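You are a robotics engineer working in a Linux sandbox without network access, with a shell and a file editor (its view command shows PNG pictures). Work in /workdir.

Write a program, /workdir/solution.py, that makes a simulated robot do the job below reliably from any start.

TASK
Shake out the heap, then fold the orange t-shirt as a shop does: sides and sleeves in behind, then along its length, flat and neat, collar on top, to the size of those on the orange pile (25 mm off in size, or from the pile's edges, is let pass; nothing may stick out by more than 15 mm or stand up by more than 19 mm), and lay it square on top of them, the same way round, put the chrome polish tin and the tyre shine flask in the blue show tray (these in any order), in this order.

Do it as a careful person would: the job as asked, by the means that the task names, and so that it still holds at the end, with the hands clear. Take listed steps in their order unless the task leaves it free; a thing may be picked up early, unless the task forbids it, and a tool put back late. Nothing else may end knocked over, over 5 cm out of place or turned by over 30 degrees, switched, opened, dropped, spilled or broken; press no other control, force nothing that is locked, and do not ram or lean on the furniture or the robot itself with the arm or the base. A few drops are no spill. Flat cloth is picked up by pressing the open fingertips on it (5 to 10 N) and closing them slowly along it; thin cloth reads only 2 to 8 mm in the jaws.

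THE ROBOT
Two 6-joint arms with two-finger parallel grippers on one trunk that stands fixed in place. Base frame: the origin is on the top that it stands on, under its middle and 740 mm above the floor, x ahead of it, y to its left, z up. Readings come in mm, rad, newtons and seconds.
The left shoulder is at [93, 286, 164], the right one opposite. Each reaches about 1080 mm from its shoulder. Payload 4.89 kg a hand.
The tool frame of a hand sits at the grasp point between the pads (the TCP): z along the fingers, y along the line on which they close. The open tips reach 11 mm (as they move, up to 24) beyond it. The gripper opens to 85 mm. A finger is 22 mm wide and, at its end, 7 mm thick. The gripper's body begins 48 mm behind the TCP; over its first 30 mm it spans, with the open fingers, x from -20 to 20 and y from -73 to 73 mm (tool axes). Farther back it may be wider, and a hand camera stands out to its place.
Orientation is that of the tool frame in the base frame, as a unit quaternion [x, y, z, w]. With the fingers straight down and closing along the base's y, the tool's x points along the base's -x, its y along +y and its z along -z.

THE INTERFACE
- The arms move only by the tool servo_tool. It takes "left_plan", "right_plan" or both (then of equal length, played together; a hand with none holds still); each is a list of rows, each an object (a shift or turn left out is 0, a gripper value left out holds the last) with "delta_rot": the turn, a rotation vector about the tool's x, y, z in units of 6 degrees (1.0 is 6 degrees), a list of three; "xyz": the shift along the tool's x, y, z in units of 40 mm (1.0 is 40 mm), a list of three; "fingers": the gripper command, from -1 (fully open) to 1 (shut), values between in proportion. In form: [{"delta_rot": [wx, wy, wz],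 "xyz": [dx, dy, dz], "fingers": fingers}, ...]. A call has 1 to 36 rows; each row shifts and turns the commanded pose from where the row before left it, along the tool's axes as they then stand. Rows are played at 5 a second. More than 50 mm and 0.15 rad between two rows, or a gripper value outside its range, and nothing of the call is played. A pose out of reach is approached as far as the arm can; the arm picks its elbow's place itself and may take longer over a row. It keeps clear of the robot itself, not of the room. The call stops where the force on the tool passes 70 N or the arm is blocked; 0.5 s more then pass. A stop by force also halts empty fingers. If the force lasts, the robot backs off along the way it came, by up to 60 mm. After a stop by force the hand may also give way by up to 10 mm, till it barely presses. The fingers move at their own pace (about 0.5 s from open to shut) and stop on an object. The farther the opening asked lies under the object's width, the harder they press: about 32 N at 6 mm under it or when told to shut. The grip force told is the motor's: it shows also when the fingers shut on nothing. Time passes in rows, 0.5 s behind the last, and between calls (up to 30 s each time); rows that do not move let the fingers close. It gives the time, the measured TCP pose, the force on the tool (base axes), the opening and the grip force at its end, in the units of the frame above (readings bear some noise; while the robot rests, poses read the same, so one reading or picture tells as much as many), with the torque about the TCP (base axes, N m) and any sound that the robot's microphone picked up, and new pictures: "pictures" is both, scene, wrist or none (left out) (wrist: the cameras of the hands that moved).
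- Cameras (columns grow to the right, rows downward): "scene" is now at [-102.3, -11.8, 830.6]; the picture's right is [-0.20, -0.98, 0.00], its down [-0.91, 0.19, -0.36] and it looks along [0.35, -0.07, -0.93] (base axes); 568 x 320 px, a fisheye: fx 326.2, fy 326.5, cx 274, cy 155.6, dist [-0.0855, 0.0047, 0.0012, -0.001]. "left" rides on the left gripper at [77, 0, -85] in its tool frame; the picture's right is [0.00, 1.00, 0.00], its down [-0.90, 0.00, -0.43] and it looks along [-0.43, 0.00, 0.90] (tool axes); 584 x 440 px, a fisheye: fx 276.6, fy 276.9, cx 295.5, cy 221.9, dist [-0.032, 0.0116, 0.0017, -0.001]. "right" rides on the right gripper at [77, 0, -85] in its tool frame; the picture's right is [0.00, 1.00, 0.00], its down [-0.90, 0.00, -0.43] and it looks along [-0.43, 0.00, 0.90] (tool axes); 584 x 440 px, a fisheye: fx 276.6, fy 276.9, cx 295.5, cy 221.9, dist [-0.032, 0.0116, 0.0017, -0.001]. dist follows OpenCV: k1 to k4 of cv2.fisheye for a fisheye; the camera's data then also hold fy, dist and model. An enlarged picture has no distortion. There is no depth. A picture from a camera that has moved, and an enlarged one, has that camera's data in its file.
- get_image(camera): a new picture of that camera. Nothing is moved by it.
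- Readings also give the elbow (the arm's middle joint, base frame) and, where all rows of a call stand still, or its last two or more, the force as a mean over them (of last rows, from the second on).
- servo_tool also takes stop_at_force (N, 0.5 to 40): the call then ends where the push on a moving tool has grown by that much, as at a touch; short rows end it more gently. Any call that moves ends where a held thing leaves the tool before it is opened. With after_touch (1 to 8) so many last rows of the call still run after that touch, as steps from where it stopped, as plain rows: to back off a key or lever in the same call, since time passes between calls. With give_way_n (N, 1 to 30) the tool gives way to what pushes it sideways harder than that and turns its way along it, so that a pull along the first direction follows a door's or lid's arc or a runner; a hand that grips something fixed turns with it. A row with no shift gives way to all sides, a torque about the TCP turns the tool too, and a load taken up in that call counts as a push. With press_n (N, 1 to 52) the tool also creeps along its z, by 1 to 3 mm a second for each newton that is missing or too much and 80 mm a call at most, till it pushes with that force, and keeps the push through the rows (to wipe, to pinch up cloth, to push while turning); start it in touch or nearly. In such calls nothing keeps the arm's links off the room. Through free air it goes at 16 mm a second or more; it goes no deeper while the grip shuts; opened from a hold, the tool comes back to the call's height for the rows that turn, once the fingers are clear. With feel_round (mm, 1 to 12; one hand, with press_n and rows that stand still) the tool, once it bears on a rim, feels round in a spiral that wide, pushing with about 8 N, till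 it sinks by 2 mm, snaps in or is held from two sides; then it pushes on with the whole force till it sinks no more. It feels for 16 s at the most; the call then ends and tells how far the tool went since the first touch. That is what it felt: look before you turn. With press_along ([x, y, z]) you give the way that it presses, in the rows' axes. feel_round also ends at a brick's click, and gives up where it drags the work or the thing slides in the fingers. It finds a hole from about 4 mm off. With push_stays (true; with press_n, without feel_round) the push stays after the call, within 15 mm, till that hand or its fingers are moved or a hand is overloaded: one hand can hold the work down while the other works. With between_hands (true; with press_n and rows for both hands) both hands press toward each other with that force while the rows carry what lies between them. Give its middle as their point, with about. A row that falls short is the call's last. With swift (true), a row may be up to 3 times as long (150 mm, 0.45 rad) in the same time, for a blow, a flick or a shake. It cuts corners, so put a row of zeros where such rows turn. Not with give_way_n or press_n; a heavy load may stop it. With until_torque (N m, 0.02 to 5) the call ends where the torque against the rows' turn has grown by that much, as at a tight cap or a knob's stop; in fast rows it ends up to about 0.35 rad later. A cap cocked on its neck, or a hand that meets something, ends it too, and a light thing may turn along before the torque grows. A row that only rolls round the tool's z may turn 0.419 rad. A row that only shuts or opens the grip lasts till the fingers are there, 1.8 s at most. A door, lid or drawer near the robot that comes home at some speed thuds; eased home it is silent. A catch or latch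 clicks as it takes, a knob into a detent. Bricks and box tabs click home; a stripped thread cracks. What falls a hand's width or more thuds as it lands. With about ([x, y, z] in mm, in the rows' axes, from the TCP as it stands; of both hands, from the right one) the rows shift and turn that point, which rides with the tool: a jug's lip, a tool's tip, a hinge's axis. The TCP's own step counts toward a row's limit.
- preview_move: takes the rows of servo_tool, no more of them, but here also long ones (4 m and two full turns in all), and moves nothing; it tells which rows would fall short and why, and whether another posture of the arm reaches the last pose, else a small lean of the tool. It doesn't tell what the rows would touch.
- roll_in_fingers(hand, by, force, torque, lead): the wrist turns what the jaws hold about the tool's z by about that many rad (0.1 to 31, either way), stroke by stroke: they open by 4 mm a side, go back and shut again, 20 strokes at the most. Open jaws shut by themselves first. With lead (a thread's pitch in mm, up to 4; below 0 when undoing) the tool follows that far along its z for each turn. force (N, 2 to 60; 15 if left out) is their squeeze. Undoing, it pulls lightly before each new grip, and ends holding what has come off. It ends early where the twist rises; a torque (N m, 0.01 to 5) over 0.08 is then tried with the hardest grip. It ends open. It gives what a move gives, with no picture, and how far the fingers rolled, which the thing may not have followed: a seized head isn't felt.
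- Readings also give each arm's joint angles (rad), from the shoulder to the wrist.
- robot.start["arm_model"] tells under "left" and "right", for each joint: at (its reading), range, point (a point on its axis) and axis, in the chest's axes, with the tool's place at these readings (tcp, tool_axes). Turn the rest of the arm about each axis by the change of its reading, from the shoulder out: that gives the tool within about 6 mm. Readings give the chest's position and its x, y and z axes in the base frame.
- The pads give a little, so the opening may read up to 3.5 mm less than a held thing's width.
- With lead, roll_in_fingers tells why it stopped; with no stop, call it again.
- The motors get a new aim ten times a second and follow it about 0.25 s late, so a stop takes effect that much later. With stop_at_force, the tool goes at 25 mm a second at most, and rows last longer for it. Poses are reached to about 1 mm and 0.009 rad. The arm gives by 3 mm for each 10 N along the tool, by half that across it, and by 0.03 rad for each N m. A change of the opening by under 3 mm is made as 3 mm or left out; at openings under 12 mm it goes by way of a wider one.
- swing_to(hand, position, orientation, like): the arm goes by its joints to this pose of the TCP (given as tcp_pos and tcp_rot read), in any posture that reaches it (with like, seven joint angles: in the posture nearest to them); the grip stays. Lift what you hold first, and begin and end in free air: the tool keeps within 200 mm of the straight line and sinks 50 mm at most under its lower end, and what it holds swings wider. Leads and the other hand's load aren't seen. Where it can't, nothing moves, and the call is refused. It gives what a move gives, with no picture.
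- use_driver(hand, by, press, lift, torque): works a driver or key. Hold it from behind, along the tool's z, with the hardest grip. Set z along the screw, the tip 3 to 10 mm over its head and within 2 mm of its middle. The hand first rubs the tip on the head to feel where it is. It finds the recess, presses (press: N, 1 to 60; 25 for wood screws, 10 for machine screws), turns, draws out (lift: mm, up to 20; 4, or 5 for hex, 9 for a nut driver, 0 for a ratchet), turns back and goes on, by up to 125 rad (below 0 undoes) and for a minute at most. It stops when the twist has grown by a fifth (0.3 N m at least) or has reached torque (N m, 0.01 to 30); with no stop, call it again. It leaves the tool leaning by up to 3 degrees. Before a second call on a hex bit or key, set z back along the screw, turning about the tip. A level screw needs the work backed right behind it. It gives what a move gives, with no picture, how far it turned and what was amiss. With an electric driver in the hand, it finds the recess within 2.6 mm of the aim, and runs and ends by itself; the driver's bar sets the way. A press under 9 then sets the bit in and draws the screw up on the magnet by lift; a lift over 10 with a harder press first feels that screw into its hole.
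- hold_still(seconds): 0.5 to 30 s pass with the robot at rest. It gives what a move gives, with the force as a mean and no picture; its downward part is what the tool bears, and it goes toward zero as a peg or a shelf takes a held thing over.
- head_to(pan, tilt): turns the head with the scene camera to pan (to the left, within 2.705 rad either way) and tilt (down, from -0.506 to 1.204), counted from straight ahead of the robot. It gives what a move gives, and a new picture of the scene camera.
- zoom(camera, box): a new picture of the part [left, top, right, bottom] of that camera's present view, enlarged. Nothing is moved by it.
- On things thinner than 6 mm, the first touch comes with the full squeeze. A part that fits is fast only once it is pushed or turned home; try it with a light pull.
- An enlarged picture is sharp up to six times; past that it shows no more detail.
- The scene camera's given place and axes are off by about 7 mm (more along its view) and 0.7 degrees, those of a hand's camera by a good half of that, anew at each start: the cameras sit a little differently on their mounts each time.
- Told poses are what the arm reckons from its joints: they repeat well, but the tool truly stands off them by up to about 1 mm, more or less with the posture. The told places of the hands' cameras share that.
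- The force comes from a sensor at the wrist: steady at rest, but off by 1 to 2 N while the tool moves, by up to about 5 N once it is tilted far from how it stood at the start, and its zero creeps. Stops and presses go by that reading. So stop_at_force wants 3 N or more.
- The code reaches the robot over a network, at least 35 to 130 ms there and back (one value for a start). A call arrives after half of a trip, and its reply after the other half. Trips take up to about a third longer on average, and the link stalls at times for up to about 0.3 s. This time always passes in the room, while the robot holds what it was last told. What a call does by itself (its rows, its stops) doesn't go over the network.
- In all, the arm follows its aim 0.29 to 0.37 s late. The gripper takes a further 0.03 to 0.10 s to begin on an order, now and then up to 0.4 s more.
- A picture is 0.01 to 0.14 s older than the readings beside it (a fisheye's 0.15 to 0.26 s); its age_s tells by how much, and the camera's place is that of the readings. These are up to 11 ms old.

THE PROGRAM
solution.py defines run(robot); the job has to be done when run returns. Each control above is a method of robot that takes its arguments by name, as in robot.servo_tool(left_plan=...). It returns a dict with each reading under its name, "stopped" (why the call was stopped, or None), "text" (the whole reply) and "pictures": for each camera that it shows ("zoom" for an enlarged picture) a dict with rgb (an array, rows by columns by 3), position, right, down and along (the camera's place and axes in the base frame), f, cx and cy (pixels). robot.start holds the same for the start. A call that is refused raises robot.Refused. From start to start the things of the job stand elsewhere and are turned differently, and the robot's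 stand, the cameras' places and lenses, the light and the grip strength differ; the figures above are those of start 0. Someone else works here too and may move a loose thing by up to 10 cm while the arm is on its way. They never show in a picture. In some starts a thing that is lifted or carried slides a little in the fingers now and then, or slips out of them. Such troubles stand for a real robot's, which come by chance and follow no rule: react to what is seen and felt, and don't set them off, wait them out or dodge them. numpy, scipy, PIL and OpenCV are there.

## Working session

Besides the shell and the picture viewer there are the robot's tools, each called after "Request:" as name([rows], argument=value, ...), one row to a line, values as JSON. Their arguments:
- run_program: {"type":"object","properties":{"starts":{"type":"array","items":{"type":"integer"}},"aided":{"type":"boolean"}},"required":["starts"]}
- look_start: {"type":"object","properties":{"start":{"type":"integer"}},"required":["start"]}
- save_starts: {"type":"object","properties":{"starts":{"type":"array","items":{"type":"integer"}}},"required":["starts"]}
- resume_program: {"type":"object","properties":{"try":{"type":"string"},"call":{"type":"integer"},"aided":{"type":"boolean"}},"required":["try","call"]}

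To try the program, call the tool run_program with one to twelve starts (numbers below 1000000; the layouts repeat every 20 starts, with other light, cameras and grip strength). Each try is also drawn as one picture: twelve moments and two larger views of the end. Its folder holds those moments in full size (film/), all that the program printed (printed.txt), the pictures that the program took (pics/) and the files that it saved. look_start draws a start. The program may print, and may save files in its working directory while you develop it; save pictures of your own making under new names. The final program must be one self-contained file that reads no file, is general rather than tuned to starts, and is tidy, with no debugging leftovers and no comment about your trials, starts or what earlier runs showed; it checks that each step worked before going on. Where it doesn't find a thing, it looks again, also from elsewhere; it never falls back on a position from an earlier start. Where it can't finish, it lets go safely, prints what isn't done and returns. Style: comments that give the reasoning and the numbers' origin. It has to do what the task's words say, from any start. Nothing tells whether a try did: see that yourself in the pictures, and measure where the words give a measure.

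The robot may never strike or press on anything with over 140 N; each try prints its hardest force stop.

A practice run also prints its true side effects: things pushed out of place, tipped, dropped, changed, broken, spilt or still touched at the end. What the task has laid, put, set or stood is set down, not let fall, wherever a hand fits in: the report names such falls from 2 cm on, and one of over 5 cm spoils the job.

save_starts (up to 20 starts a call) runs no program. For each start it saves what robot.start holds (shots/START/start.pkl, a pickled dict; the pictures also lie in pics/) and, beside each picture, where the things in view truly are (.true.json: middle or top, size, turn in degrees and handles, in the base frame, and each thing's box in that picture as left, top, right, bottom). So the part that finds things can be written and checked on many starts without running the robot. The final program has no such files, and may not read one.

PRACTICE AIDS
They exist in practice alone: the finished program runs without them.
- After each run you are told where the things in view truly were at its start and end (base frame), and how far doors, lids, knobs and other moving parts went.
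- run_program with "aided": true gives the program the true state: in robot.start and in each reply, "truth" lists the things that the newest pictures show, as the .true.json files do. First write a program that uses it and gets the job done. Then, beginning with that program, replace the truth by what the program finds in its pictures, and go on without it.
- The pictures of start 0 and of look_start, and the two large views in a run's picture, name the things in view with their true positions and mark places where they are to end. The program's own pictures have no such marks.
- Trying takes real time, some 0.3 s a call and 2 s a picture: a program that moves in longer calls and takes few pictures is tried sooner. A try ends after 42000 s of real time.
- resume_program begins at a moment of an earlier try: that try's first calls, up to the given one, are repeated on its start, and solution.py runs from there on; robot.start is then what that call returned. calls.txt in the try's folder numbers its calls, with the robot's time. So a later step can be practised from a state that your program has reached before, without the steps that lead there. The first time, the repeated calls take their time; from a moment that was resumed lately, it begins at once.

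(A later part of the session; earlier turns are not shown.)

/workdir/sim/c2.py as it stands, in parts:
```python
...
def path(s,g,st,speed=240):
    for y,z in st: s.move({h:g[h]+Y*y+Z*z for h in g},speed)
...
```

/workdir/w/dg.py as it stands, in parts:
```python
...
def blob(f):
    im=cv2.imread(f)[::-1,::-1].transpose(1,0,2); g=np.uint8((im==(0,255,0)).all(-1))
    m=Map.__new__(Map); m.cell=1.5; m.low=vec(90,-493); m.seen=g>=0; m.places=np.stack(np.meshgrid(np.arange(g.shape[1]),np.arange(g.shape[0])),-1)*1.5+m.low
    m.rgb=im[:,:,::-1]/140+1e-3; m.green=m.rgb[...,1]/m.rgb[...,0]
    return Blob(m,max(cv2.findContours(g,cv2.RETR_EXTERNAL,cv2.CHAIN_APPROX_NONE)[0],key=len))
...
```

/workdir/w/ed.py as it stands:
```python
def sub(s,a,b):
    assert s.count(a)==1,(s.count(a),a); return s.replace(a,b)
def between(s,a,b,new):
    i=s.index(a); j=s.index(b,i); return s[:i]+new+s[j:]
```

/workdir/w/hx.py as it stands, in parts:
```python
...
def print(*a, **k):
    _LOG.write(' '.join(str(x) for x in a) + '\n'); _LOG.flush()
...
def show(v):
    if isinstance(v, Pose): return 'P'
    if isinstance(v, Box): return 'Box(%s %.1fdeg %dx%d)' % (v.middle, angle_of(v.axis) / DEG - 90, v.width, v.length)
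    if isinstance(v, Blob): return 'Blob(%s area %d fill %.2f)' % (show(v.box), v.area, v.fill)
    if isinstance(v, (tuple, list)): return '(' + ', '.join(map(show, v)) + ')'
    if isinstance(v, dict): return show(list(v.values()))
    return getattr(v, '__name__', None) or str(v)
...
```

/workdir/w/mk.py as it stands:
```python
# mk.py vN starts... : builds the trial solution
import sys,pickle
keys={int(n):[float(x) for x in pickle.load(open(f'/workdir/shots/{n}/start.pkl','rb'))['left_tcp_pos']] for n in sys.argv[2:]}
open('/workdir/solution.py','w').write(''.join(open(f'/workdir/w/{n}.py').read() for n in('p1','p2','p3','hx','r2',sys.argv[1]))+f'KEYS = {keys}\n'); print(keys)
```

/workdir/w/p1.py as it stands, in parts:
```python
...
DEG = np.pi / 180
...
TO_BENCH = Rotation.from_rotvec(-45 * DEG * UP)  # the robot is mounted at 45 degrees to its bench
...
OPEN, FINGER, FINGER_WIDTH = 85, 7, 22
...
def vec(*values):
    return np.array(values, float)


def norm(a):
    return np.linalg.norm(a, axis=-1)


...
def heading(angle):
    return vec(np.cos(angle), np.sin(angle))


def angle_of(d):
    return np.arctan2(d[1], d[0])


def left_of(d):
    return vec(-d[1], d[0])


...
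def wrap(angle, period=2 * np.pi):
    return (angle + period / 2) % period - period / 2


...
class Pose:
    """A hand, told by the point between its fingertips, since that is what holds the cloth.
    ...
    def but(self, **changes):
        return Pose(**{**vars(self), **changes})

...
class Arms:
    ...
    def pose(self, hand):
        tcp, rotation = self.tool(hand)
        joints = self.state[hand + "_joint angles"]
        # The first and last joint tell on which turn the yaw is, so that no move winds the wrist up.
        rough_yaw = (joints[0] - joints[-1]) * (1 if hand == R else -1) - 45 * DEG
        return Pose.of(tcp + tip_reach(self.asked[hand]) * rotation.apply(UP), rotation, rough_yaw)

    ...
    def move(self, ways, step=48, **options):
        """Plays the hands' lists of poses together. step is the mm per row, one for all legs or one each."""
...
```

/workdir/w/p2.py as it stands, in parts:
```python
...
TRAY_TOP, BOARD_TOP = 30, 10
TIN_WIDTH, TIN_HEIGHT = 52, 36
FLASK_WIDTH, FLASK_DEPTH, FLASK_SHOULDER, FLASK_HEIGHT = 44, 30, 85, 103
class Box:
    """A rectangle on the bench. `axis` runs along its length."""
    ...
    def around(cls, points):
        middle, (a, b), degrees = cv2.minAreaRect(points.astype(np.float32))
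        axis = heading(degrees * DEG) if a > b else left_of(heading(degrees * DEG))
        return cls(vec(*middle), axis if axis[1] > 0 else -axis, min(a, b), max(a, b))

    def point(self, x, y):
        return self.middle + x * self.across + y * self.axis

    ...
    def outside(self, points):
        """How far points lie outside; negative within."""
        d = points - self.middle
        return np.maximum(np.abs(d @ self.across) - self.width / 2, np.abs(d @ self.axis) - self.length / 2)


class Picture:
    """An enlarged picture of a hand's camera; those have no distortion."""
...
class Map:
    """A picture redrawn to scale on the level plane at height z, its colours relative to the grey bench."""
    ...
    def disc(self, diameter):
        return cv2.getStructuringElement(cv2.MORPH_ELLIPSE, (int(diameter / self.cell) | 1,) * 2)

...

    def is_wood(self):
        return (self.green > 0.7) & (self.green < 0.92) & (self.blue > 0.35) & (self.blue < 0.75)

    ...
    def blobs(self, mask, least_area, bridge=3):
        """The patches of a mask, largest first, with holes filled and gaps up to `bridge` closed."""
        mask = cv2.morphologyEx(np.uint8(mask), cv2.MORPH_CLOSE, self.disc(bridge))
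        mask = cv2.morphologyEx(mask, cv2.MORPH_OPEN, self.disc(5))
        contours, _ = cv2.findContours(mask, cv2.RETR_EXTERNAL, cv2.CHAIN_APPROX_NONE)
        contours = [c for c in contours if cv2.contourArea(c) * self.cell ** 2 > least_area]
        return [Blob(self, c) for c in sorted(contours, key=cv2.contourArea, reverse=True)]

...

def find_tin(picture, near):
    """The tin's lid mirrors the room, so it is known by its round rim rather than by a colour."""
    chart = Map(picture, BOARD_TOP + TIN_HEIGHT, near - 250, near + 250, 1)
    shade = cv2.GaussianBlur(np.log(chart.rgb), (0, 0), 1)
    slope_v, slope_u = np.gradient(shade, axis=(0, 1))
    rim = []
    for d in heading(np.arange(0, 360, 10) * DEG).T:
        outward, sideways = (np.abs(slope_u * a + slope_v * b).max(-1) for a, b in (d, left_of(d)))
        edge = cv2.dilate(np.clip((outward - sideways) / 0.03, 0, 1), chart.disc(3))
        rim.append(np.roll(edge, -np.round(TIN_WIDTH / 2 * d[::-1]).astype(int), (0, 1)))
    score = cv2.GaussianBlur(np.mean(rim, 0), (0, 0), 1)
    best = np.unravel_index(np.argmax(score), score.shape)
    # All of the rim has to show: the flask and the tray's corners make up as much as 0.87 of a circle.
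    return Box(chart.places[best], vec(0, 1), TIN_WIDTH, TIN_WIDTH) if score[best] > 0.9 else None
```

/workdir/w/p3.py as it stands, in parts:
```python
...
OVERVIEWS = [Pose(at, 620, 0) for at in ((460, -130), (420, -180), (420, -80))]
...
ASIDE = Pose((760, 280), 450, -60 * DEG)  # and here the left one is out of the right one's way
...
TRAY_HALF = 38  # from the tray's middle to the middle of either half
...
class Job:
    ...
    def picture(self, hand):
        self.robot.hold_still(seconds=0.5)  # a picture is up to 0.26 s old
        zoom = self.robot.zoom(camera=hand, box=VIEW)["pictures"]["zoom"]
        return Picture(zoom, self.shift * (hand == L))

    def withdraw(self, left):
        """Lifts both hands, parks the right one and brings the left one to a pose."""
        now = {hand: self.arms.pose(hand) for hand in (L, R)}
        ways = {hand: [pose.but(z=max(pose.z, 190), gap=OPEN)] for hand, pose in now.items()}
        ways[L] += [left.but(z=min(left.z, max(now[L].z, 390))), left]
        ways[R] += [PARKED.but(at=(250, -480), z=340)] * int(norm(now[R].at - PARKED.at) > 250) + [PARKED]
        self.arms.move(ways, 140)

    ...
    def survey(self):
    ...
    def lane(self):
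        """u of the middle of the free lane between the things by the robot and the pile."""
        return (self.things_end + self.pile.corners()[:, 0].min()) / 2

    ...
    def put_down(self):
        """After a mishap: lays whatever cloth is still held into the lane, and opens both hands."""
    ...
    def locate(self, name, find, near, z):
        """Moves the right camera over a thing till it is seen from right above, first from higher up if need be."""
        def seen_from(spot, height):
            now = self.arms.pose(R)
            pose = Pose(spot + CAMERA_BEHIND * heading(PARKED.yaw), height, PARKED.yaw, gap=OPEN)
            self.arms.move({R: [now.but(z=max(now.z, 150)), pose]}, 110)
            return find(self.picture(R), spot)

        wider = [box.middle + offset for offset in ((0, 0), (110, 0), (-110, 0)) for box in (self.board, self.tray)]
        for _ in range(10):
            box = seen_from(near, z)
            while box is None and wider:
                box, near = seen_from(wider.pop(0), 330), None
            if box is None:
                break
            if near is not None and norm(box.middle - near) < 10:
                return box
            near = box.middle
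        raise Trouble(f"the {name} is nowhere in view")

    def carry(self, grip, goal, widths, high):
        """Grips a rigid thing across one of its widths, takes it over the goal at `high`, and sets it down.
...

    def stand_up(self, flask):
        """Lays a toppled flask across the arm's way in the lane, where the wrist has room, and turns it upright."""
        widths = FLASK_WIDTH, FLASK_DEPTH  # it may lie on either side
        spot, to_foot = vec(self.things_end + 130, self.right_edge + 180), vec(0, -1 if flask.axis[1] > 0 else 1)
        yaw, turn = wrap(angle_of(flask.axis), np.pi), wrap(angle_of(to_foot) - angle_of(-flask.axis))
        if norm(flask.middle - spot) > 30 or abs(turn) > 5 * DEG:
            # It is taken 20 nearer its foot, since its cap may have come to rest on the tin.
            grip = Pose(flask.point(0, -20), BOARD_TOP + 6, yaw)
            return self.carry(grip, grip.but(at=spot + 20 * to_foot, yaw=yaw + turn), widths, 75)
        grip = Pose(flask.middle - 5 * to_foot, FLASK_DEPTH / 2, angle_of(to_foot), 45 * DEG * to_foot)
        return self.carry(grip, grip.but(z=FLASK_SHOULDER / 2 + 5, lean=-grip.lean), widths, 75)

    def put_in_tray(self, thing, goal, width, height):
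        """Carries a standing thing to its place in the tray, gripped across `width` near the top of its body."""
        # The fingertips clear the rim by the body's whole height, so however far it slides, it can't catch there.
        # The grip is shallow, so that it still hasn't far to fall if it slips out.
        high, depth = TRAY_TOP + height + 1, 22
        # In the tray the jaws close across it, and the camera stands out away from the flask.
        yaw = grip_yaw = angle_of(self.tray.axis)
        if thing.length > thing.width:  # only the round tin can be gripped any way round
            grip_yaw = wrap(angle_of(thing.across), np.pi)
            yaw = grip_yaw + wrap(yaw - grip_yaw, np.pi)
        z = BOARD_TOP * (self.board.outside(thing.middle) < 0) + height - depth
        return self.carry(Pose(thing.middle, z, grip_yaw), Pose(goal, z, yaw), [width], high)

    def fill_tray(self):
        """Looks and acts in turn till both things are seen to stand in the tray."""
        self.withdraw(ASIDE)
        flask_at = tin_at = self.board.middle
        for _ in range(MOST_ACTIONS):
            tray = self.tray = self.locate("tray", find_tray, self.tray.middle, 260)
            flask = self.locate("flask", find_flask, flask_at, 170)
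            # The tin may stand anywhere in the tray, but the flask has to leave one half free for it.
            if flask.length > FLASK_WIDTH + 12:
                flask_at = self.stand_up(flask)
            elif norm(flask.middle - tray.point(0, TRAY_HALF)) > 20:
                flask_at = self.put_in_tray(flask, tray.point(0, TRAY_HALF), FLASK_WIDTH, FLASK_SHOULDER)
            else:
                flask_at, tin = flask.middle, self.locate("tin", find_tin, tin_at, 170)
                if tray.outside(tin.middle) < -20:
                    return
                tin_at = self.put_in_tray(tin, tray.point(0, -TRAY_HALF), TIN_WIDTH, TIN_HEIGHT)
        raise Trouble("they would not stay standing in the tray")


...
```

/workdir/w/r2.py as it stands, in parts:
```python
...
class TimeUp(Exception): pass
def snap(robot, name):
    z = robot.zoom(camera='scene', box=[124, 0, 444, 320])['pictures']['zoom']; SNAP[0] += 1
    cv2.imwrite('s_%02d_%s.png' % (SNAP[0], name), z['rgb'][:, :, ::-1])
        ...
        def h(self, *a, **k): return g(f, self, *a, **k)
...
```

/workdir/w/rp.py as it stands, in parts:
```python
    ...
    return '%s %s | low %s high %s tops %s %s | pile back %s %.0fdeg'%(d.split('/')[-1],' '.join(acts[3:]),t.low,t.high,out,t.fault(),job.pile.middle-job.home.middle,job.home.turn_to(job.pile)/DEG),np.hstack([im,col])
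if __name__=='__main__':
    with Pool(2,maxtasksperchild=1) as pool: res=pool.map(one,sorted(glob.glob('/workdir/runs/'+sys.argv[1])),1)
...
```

```bash
cd /workdir && for s in 41 42 48; do echo "--- $s"; grep -E "== (stand|put_in)|left the|Looking|w[2-5][0-9]\.[0-9] g[1-3]|sound" runs/030_start$s/log.txt | cut -c1-150; done; ls runs/030_start48/pics | tail -32 | tr '\n' ' '
```

```text
--- 41
== stand_up (Box([  74.1 -357.7] 62.4deg 24x65)) min 1.2
 50 servo_tool  5 wall   2.8 t=70.5 | R [  91.8 -366.7   16. ] y-27 l0 w29.9 g23 F[ 0.   1.1 -1.1] 
 51 servo_tool 13 wall   4.4 t=74.1 | R [ 400.4 -344.4   76.5] y-89 l0 w29.9 g23 F[ 0.7  0.3 -0.7] 
 52 servo_tool 10 wall   4.7 t=77.7 | R [ 400.5 -344.1   13.3] y-89 l0 w29.9 g23 F[ 0.6  0.7 -1. ] stopped in row 10 (right hand): the force on the to
== stand_up (Box([ 400.6 -324.3] -3.3deg 22x63)) min 1.7
== stand_up (Box([ 311.7 -327.3] -3.6deg 22x63)) min 2.1
 81 servo_tool  5 wall   1.7 t=123.9 | R [ 310.3 -346.8   16. ] y86 l0 w29.9 g29 F[ 0.4  1.  -0.1] 
 82 servo_tool  5 wall   2.6 t=125.6 | R [ 400.1 -344.1   75.7] y89 l0 w29.9 g29 F[ 0.8  0.9 -1. ] 
 83 servo_tool 10 wall   4.6 t=129.2 | R [ 399.8 -344.2   13.9] y89 l0 w29.9 g29 F[0.9 0.5 1.8] stopped in row 10 (right hand): the force on the tool 
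== stand_up (Box([ 401. -325.] 0.0deg 22x64)) min 2.5
 96 servo_tool  5 wall   2.9 t=151.2 | R [ 400.9 -320.6   14.6] y-89 l44 w29.9 g23 F[1.6 2.9 2.6] 
 97 servo_tool 15 wall   4.6 t=154.9 | R [ 401.5 -319.3   75.9] y-90 l44 w29.9 g22 F[ 0.1 -0.1 -1.2] 
 98 servo_tool  6 wall   2.8 t=157.2 | R [ 402.  -319.2   46.1] y-90 l44 w29.9 g23 F[ 0.6 -0.3  0.4] stopped in row 6 (right hand): the force on the t
== put_in_tray (Box([ 403.3 -325.7] 0.0deg 26x38), [202.9 -80.7], 44, 85) min 3.0
108 servo_tool  4 wall   1.8 t=173.0 | R [ 403.5 -325.2   64.1] y0 l0 w44.1 g23 F[ 0.9  1.3 -0.2] 
109 servo_tool 14 wall   3.6 t=176.5 | R [202.  -81.3 117.3] y-88 l0 w44.1 g23 F[ 0.6  0.5 -1. ] 
110 servo_tool  9 wall   3.2 t=179.7 | R [202.9 -82.   66.5] y-88 l0 w44.1 g23 F[0.7 1.  1.6] stopped in row 8 (right hand): the force on the tool cha
== put_in_tray (Box([ 212.1 -350.4] 0.0deg 52x52), [ 204.  -156.4], 52, 36) min 3.5
126 servo_tool  4 wall   1.7 t=203.2 | R [ 212.1 -349.8   23.8] y90 l0 w50.5 g18 F[ 0.6  1.1 -1.1] 
127 servo_tool  9 wall   3.1 t=205.8 | R [ 203.7 -156.2   68.6] y91 l0 w50.5 g17 F[ 0.6 -0.1 -0.7] 
128 servo_tool  8 wall   3.9 t=208.9 | R [ 203.9 -156.7   15.3] y90 l0 w50.5 g17 F[1.3 0.6 1.1] stopped in row 8 (right hand): the force on the tool c
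--- 42
== stand_up (Box([ 106.5 -406. ] 82.9deg 23x64)) min 1.2
 50 servo_tool  5 wall   2.2 t=69.3 | R [ 126.8 -408.9   15.8] y-7 l0 w30.0 g18 F[-0.5 -0.9 -0.7] 
 51 servo_tool 13 wall   4.5 t=72.7 | R [ 405.7 -337.9   75.1] y-89 l0 w30.0 g18 F[-1.2 -0.1 -1.5] 
 52 servo_tool 10 wall   4.3 t=75.9 | R [ 405.8 -337.2   23.3] y-89 l0 w30.0 g18 F[-0.1 -0.3 -1.5] stopped in row 8 (right hand): the force on the too
== stand_up (Box([ 414.1 -313.3] 7.6deg 22x63)) min 1.7
 65 servo_tool  5 wall   2.2 t=98.4 | R [ 415.9 -333.3   16.2] y-82 l0 w30.0 g18 F[-0.4 -0.1 -0.8] 
 66 servo_tool  3 wall   2.3 t=100.1 | R [ 406.3 -338.4   76.5] y-89 l0 w30.0 g18 F[-0.6  0.3 -1.7] 
 67 servo_tool 10 wall   4.4 t=103.6 | R [ 406.5 -338.3   14.8] y-89 l0 w30.0 g18 F[-0.4 -0.1  2.2] stopped in row 9 (right hand): the force on the to
== stand_up (Box([ 409.5 -317.1] 0.0deg 21x63)) min 2.1
 80 servo_tool  5 wall   1.9 t=126.3 | R [ 410.2 -312.3   15.1] y-89 l44 w30.0 g19 F[-1.6 -1.3 -0.9] 
 81 servo_tool 15 wall   5.5 t=130.1 | R [ 409.4 -311.4   75.4] y-90 l44 w30.0 g18 F[ 1.3  0.8 -0.6] 
 82 servo_tool  6 wall   2.9 t=132.3 | R [ 409.7 -311.1   48. ] y-90 l44 w30.0 g18 F[1.1 0.2 1.8] stopped in row 5 (right hand): the force on the tool
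== put_in_tray (Box([ 412.5 -316. ] 0.0deg 26x38), [205.1 -95.4], 44, 85) min 2.6
 92 servo_tool  4 wall   1.8 t=149.6 | R [ 412.8 -315.9   63.6] y0 l0 w44.0 g19 F[-1.  -0.3 -2.4] 
 93 servo_tool 13 wall   4.8 t=153.0 | R [204.3 -96.2 116.9] y59 l0 w44.0 g18 F[ 0.1 -0.2 -1. ] 
 94 servo_tool  9 wall   4.2 t=156.3 | R [204.7 -96.2  63.6] y59 l0 w44.0 g18 F[-0.1 -0.5  0.9] stopped in row 8 (right hand): the force on the tool c
== put_in_tray (Box([ 203.3 -326.3] 0.0deg 52x52), [ 166.4 -161. ], 52, 36) min 3.1
110 servo_tool  4 wall   1.4 t=178.3 | R [ 203.3 -326.6   24.6] y59 l0 w50.8 g16 F[-1.2 -0.4 -1.8] 
111 servo_tool  8 wall   2.6 t=180.7 | R [ 165.6 -161.2   67.9] y59 l0 w50.8 g18 F[-0.3 -0.4 -1. ] 
112 servo_tool  8 wall   3.2 t=183.9 | R [ 166.4 -161.1   14.6] y59 l0 w50.8 g17 F[-0.7 -0.6  0.5] stopped in row 8 (right hand): the force on the too
--- 48
== stand_up (Box([ 193.3 -368.8] -26.6deg 38x61)) min 1.0
 44 servo_tool  5 wall   1.8 t=58.2 | R [ 184.1 -386.6   17.4] y63 l0 w44.0 g39 F[-0.3 -0.6 -1.4] 
 45 servo_tool 11 wall   4.4 t=61.1 | R [ 424.6 -338.7   77.6] y89 l0 w44.0 g39 F[ 0.   0.1 -1.6] 
 46 servo_tool 10 wall   5.0 t=65.1 | R [ 425.  -339.     3.7] y89 l0 w44.0 g39 F[0.2 0.4 0.7] stopped in row 10 (right hand): the force on the tool c
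== stand_up (Box([ 422.1 -329.4] 0.0deg 29x58)) min 1.4
== put_in_tray (Box([ 418.9 -329.5] 90.0deg 27x39), [ 224.6 -105.4], 44, 85) min 1.9
 68 servo_tool  4 wall   1.6 t=107.6 | R [ 418.7 -328.9   63.4] y-89 l0 w44.0 g20 F[-0.7  0.4 -0.7] 
 69 servo_tool 12 wall   4.1 t=110.7 | R [ 225.4 -105.9  116.9] y-95 l0 w44.0 g19 F[-0.2  0.5 -0.3] 
 70 servo_tool  9 wall   4.2 t=113.7 | R [ 225.6 -105.5   65.7] y-95 l0 w44.0 g19 F[-0.1  0.4  0.3] stopped in row 8 (right hand): the force on the to
== put_in_tray (Box([ 213.7 -328.5] 0.0deg 52x52), [ 217.2 -181.3], 52, 36) min 2.4
 86 servo_tool  4 wall   1.9 t=135.3 | R [ 214.3 -328.8   24.7] y84 l0 w51.1 g19 F[ 0.4 -0.5 -1.8] 
 87 servo_tool  7 wall   2.4 t=137.3 | R [ 216.5 -180.8   66.9] y84 l0 w46.8 g0 F[-0.4  0.  -0.6] stopped in row 7 (right hand): the held thing left t
Looking again, since a move was stopped: stopped in row 7 (right hand): the held thing left the tool; the commanded pose is now the measured one
112_zoom.json 112_zoom.png 115_zoom.json 115_zoom.png 118_zoom.json 118_zoom.png 122_zoom.json 122_zoom.png 125_zoom.json 125_zoom.png 128_zoom.json 128_zoom.png 132_zoom.json 132_zoom.png 135_zoom.json 135_zoom.png 139_zoom.json 139_zoom.png 142_zoom.json 142_zoom.png 146_zoom.json 146_zoom.png 149_zoom.json 149_zoom.png 152_zoom.json 152_zoom.png 156_zoom.json 156_zoom.png 159_zoom.json 159_zoom.png 162_zoom.json 162_zoom.png 
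```

View /workdir/runs/030_start48/film.png

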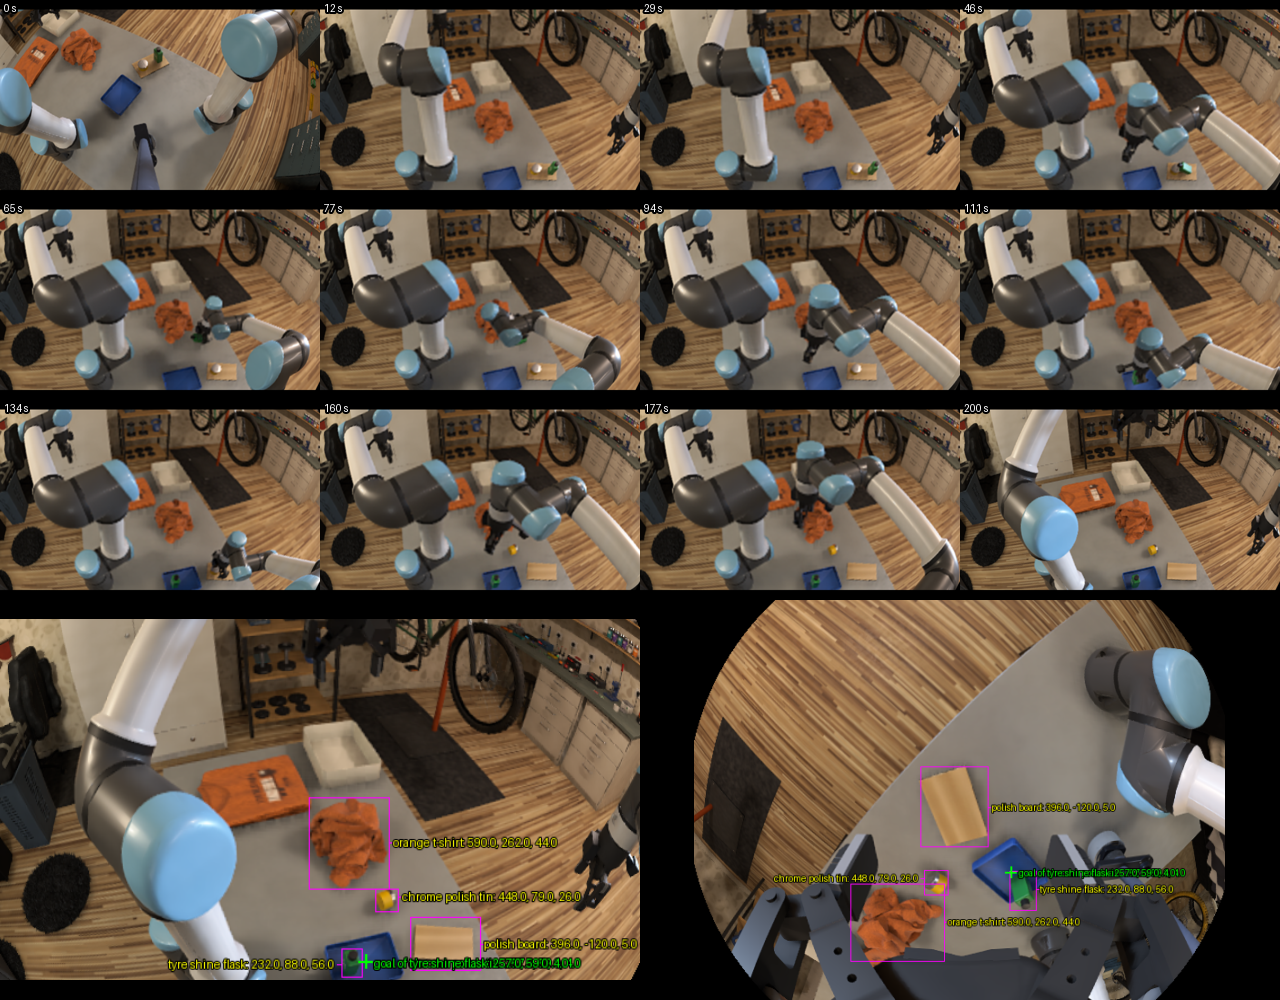

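```bash
cd /workdir && cat w/p1.py w/p2.py w/p3.py > w/allnow.py && cat > w/ty.py <<'EOF'
import sys,json,glob; sys.path.insert(0,'w')
from allnow import *
def load(f):
    d=json.load(open(f.replace('.png','.json'))); d['rgb']=cv2.imread(f)[:,:,::-1].copy(); return Picture(d,0)
if __name__=='__main__':
    t=TO_BENCH.apply([448,79,26])[:2]; ims=[]
    for f in sorted(glob.glob('runs/030_start48/pics/1[3-6]*_zoom.png')):
        p=load(f); m=Map(p,40,t-60,t+60,0.5)
        if m.seen[120,120]:
            ims.append(np.clip(m.rgb*140,0,255).astype(np.uint8)[:,:,::-1]); k=(m.blue<0.35)&(m.green>0.62)&m.seen
            print(f,p.position.round(),k.sum()/4,np.percentile(m.green[k],[5,50,95]).round(2),np.percentile(m.blue[k],[5,50,95]).round(2),np.percentile(m.rgb[...,0][k],[5,50,95]).round(2))
    cv2.imwrite('w/t.png',np.hstack(ims))
EOF
python3 w/ty.py; sed -n '/== stand_up (Box(\[ 400.6/,/== stand_up (Box(\[ 311/p' runs/030_start41/log.txt | cut -c1-170 | head -24
```

```text
runs/030_start48/pics/132_zoom.png [ 221. -145.  425.] 1647.25 [0.75 0.8  0.81] [0.01 0.17 0.3 ] [0.85 1.38 1.54]
runs/030_start48/pics/135_zoom.png [ 362. -261.  266.] 1198.5 [0.75 0.81 0.83] [0.01 0.07 0.26] [1.21 1.5  1.6 ]
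runs/030_start48/pics/142_zoom.png [ 305. -359.  425.] 1150.5 [0.76 0.8  0.83] [0.03 0.1  0.3 ] [1.23 1.47 1.55]
runs/030_start48/pics/146_zoom.png [ 331. -144.  425.] 1559.25 [0.75 0.8  0.82] [0.01 0.16 0.29] [0.83 1.39 1.55]
runs/030_start48/pics/149_zoom.png [ 366. -261.  266.] 1206.75 [0.75 0.8  0.82] [0.01 0.07 0.27] [1.2  1.51 1.6 ]
runs/030_start48/pics/152_zoom.png [ 462. -187.  265.] 887.0 [0.73 0.76 0.82] [0.01 0.08 0.3 ] [0.86 1.25 1.57]
runs/030_start48/pics/156_zoom.png [  85. -358.  424.] 1382.25 [0.77 0.8  0.82] [0.03 0.12 0.31] [0.93 1.38 1.47]
runs/030_start48/pics/159_zoom.png [ 109. -144.  425.] 1799.0 [0.76 0.8  0.81] [0.01 0.17 0.31] [0.85 1.4  1.55]
== stand_up (Box([ 400.6 -324.3] -3.3deg 22x63)) min 1.7
 63 servo_tool 19 wall   3.4 t=93.2 | R [ 400.6 -318.9  122.4] y-90 l45 w85.0 g0 F[0.6 3.  3.6] 
 64 servo_tool  6 wall   4.7 t=98.2 | R [ 400.9 -318.9   14.7] y-89 l44 w85.0 g0 F[0.7 3.  3.7] 
 65 servo_tool  5 wall   1.8 t=100.0 | R [ 400.5 -319.5   15.3] y-90 l44 w24.4 g0 F[0.7 3.  2.8] 
 66 servo_tool  3 wall   1.1 t=101.4 | R [ 400.6 -319.2   15.5] y-90 l44 w64.4 g0 F[0.9 3.6 3.7] 
  -> stand_up [ 400.6 -319.3]
== locate (tray, g, [ 203.5 -118.4], 260) min 1.9
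 67 servo_tool 10 wall   2.2 t=104.1 | R [258.1 -63.9 259.6] y45 l0 w85.0 g0 F[1.1 0.2 0.4] 
 68 hold_still  0 wall   1.3 t=105.2 
 69 zoom        0 wall   0.8 
   found Box([ 203.5 -118.3] 0.9deg 128x168)
  -> locate Box([ 203.5 -118.3] 0.9deg 128x168)
== locate (flask, g, [ 400.6 -319.3], 170) min 1.9
 70 servo_tool  4 wall   1.8 t=107.8 | R [ 453.5 -264.6  169.8] y44 l0 w85.0 g0 F[0.4 0.8 0.4] 
 71 hold_still  0 wall   0.8 t=108.9 
 72 zoom        0 wall   0.9 
   found Box([ 335.1 -326. ] -4.1deg 29x63)
 73 servo_tool  2 wall   1.0 t=110.3 | R [ 389.5 -271.7  169.4] y45 l0 w85.0 g0 F[1.3 1.  0.3] 
 74 hold_still  0 wall   1.2 t=111.4 
 75 zoom        0 wall   1.0 
   found Box([ 316.8 -326.6] -3.8deg 22x63)
 76 servo_tool  2 wall   1.6 t=113.6 | R [ 371.7 -272.8  170.5] y45 l0 w85.0 g0 F[0.3 0.7 0.3] 
 77 hold_still  0 wall   0.8 t=114.7 
 78 zoom        0 wall   0.8 
```

View /workdir/w/t.png

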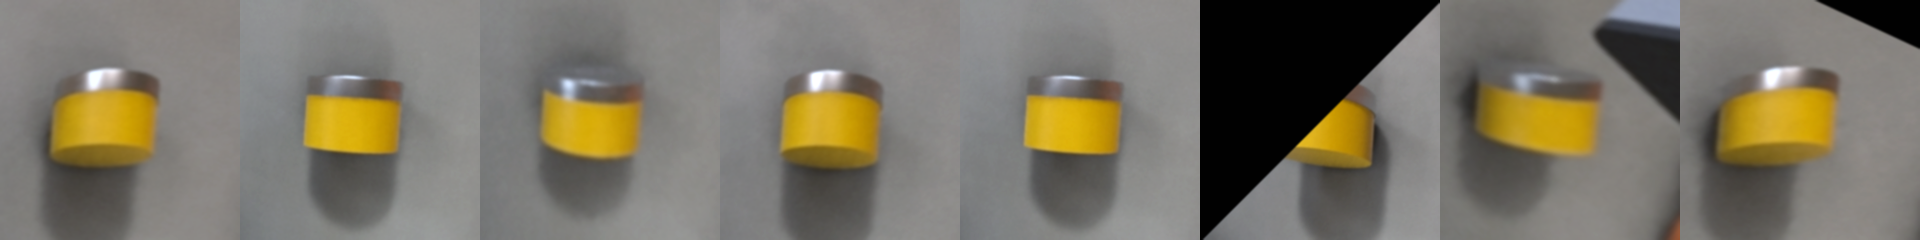

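```bash
cd /workdir && cat > /tmp/e.py <<'EOF'
exec(open('w/ed.py').read())
s=open('w/p2.py').read()
s=sub(s,"    def is_wood(self):","""    def is_yellow(self):
        # The tin's side has green/red 0.8 like wood, but blue/red only about 0.1.
        return (np.abs(self.green - 0.8) < 0.1) & (self.blue < 0.3) & (self.rgb[..., 0] > 0.5)

    def is_wood(self):""")
s=sub(s,'''so it is known by its round rim rather than by a colour."""
''','''so it is known by its round rim rather than by a colour.

    One that has toppled shows its yellow side instead, and its axis points to its lid.
    """
''')
s=sub(s,'''    return Box(chart.places[best], vec(0, 1), TIN_WIDTH, TIN_WIDTH) if score[best] > 0.9 else None
''','''    if score[best] > 0.9:
        return Box(chart.places[best], vec(0, 1), TIN_WIDTH, TIN_WIDTH)
    for side in (blob.box for blob in chart.blobs(chart.is_yellow(), 600)):
        # The lid is 10 high, and glints from bright to dark.
        strips = (Box(side.point(end * (side.width / 2 + 5), 0), side.axis, 5, 36) for end in (1, -1))
        glint = [np.std(chart.rgb[strip.outside(chart.places) < 0]) for strip in strips]
        to_lid = side.across if glint[0] > glint[1] else -side.across
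        return Box(side.middle + 5 * to_lid, to_lid, TIN_WIDTH, TIN_HEIGHT)
    return None
''')
open('w/p2.py','w').write(s)
s=open('w/p3.py').read()
s=between(s,"    def stand_up(self, flask):","    def put_in_tray(",'''    def stand_up(self, thing, widths, height):
        """Lays a toppled thing across the arm's way in the lane, where the wrist has room, and turns it upright."""
        spot, to_foot = vec(self.things_end + 130, self.right_edge + 180), vec(0, -1 if thing.axis[1] > 0 else 1)
        yaw, turn = wrap(angle_of(thing.axis), np.pi), wrap(angle_of(to_foot) - angle_of(-thing.axis))
        if norm(thing.middle - spot) > 40 or abs(turn) > 5 * DEG:
            # It is taken nearer its foot, since its top may have come to rest on something.
            grip = Pose(thing.point(0, -height / 4), BOARD_TOP + 6, yaw)
            return self.carry(grip, grip.but(at=spot + height / 4 * to_foot, yaw=yaw + turn), widths, 75)
        grip = Pose(thing.middle, FLASK_DEPTH / 2, angle_of(to_foot), 45 * DEG * to_foot)
        return self.carry(grip, grip.but(z=height / 2, lean=-grip.lean), widths, height / 2 + 32)

''')
s=sub(s,"self.stand_up(flask)","self.stand_up(flask, [FLASK_WIDTH, FLASK_DEPTH], FLASK_SHOULDER)")
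s=sub(s,'''                if tray.outside(tin.middle) < -20:
                    return
                tin_at = self.put_in_tray(tin, tray.point(0, -TRAY_HALF), TIN_WIDTH, TIN_HEIGHT)
''','''                if tin.length < TIN_WIDTH:
                    tin_at = self.stand_up(tin, [TIN_WIDTH], TIN_HEIGHT)
                elif tray.outside(tin.middle) > -20:
                    tin_at = self.put_in_tray(tin, tray.point(0, -TRAY_HALF), TIN_WIDTH, TIN_HEIGHT)
                else:
                    return
''')
s=sub(s,'''        wider = [box.middle + offset for offset in ((0, 0), (110, 0), (-110, 0)) for box in (self.board, self.tray)]
''','''        # A tin that has slipped may have rolled far down the lane.
        wider = [box.middle + vec(u, 0) for u in (0, 180, -110, 380) for box in (self.board, self.tray)]
''')
open('w/p3.py','w').write(s)
EOF
python3 /tmp/e.py; cat w/p1.py w/p2.py w/p3.py > w/allnow.py; cat > /tmp/t.py <<'EOF'
import sys; sys.path.insert(0,'w')
from ty import *
import collections
n=0; hits=[]
for f in sorted(glob.glob('runs/02[89]_*/pics/*_zoom.png')+glob.glob('runs/030_*/pics/*_zoom.png')):
    d=json.load(open(f.replace('.png','.json')))
    if d['position'][2]>440: continue
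    p=load(f); c=p.position[:2]; m=Map(p,46,c-250,c+250,1); n+=1
    for b in m.blobs(m.is_yellow(),150):
        hits.append((f[5:],int(p.position[2]),b.middle.round(),int(b.area),int(norm(b.middle-c))))
print(n,len(hits)); 
print('off bench',[h for h in hits if h[2][1]<-470]); print('near',[h for h in hits if h[4]<50]); print(np.percentile([h[3] for h in hits],[5,50,95]))
for k in (132,135,142,146,149,152,156,159):
    p=load(f'runs/030_start48/pics/{k}_zoom.png'); b=find_tin(p,p.position[:2]); print(k,b and (b.middle.round(),b.axis.round(2),b.length))
EOF
time python3 /tmp/t.py
```

```text
439 114
off bench []
near [('030_start48/pics/122_zoom.png', 264, array([ 368., -259.]), 1091, 11), ('030_start48/pics/135_zoom.png', 265, array([ 369., -259.]), 1094, 6), ('030_start48/pics/149_zoom.png', 265, array([ 369., -259.]), 1098, 3)]
[ 208.95  378.5  1095.4 ]
132 (array([ 364., -261.]), array([0., 1.]), 52)
135 (array([ 463., -188.]), array([0., 1.]), 52)
142 (array([ 367., -264.]), array([ 0.08, -1.  ]), 36)
146 (array([ 366., -260.]), array([0., 1.]), 52)
149 (array([ 463., -188.]), array([0., 1.]), 52)
152 (array([ 382., -258.]), array([-0., -1.]), 36)
156 None
159 (array([ 235., -100.]), array([0., 1.]), 52)
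real	0m20.979s
user	0m19.949s
sys	0m1.710s
```

```bash
cd /workdir && cat > /tmp/e.py <<'EOF'
exec(open('w/ed.py').read())
s=open('w/p2.py').read()
s=s[:s.index("def find_tin(")]+'''def toppled_tin(chart, side):
    """The tin, with its axis pointing to its lid, from the box of its yellow side."""
    if side.width > TIN_HEIGHT + 6:
        # That is its bottom. Two quarter turns will right it, and the first may go any way.
        return Box(side.middle, vec(0, 1), TIN_WIDTH, TIN_HEIGHT)
    # The lid is 10 high, and glints from bright to dark.
    strips = (Box(side.point(end * (side.width / 2 + 5), 0), side.axis, 5, 36) for end in (1, -1))
    glints = [np.std(chart.rgb[strip.outside(chart.places) < 0].sum(-1)) for strip in strips]
    to_lid = side.across if glints[0] > glints[1] else -side.across
    return Box(side.middle + 5 * to_lid, to_lid, TIN_WIDTH, TIN_HEIGHT)


def find_tin(picture, near):
    """From right above a standing tin shows just its lid, which mirrors the room and so is known by its round rim."""
    chart = Map(picture, BOARD_TOP + TIN_HEIGHT, near - 250, near + 250, 1)
    yellow = chart.blobs(chart.is_yellow(), 600)
    if yellow:
        return toppled_tin(chart, yellow[0].box)
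    shade = cv2.GaussianBlur(np.log(chart.rgb), (0, 0), 1)
    slope_v, slope_u = np.gradient(shade, axis=(0, 1))
    rim = []
    for d in heading(np.arange(0, 360, 10) * DEG).T:
        outward, sideways = (np.abs(slope_u * a + slope_v * b).max(-1) for a, b in (d, left_of(d)))
        edge = cv2.dilate(np.clip((outward - sideways) / 0.03, 0, 1), chart.disc(3))
        rim.append(np.roll(edge, -np.round(TIN_WIDTH / 2 * d[::-1]).astype(int), (0, 1)))
    score = cv2.GaussianBlur(np.mean(rim, 0), (0, 0), 1)
    best = np.unravel_index(np.argmax(score), score.shape)
    # All of the rim has to show: the flask and the tray's corners make up as much as 0.87 of a circle.
    return Box(chart.places[best], vec(0, 1), TIN_WIDTH, TIN_WIDTH) if score[best] > 0.9 else None
'''
open('w/p2.py','w').write(s)
EOF
python3 /tmp/e.py; cat w/p1.py w/p2.py w/p3.py > w/allnow.py; python3 /tmp/t.py | tail -8
cat > w/v28.py <<'EOF'
# tin dropped on purpose near the tray's rim; the heap is first dragged out of the way
VARIANTS = {40: dict(OFF=-8), 41: dict(OFF=6), 42: dict(OFF=14), 43: dict(OFF=-16), 47: dict(OFF=20), 48: dict(OFF=10), 44: dict(OFF=0), 45: dict(OFF=-22)}
def MAIN(robot):
    job = Job(robot); job.survey(); job.withdraw(ASIDE)
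    tray = job.tray = job.locate('tray', find_tray, job.tray.middle, 260)
    t = job.locate('tin', find_tin, job.board.middle, 170); f = job.locate('flask', find_flask, job.board.middle, 170)
    job.put_in_tray(f, tray.point(0, TRAY_HALF), FLASK_WIDTH, FLASK_SHOULDER)
    yaw = angle_of(tray.axis); g = Pose(t.middle, 24, yaw); to = tray.point(0, -tray.length / 2 - OFF)
    job.arms.move({R: [job.arms.pose(R).but(z=170)] + [g.but(z=z, gap=OPEN) for z in (170, 24)] + [g.but(gap=x) for x in (60, 54, 47, 47)]})
    job.arms.move({R: [g.but(z=67), g.but(at=to, z=67)] + [g.but(at=to, z=67)] * 2}); job.arms.move({R: [g.but(at=to, z=67, gap=62)] * 3})
    robot.hold_still(seconds=2); snap(robot, 'toppled'); print('TIN', robot.T['chrome polish tin'])
    try: job.fill_tray()
    except Trouble as e: NOTES.append(str(e))
    job.put_down(); job.withdraw(OVERVIEWS[0]); snap(robot, 'end'); print('TIN', robot.T['chrome polish tin'])
@around('locate')
def _(f, self, name, find, near, z):
    def g(picture, spot):
        r = find(picture, spot); print('   found', name, show(r))
        if find is find_tin: SNAP[0] += 1; cv2.imwrite('f_%02d.png' % SNAP[0], picture.rgb[:, :, ::-1])
        return r
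    return f(self, name, g, near, z)
EOF
python3 w/mk.py v28 40 41 42 43 44 45 47 48
```

```text
132 (array([ 363., -261.]), array([-0., -1.]), 36)
135 (array([ 368., -264.]), array([ 0.03, -1.  ]), 36)
142 (array([ 367., -264.]), array([ 0.08, -1.  ]), 36)
146 (array([ 367., -260.]), array([-0., -1.]), 36)
149 (array([ 369., -263.]), array([ 0.03, -1.  ]), 36)
152 (array([ 382., -258.]), array([-0., -1.]), 36)
156 None
159 (array([ 339., -256.]), array([-1.,  0.]), 36)
{40: [483.1, 285.7, 342.4], 41: [622.8, 465.3, 295.5], 42: [572.4, 339.7, 332.8], 43: [511.6, 567.0, 385.0], 44: [649.5, 408.4, 286.7], 45: [507.6, 238.8, 318.6], 47: [496.7, 261.8, 311.6], 48: [548.7, 313.0, 355.2]}
numpy/_core/_methods.py:222: RuntimeWarning: Degrees of freedom <= 0 for slice
  ret = _var(a, axis=axis, dtype=dtype, out=out, ddof=ddof,
numpy/_core/_methods.py:180: RuntimeWarning: invalid value encountered in divide
  arrmean = um.true_divide(arrmean, div, out=arrmean,
numpy/_core/_methods.py:214: RuntimeWarning: invalid value encountered in scalar divide
  ret = ret.dtype.type(ret / rcount)
```

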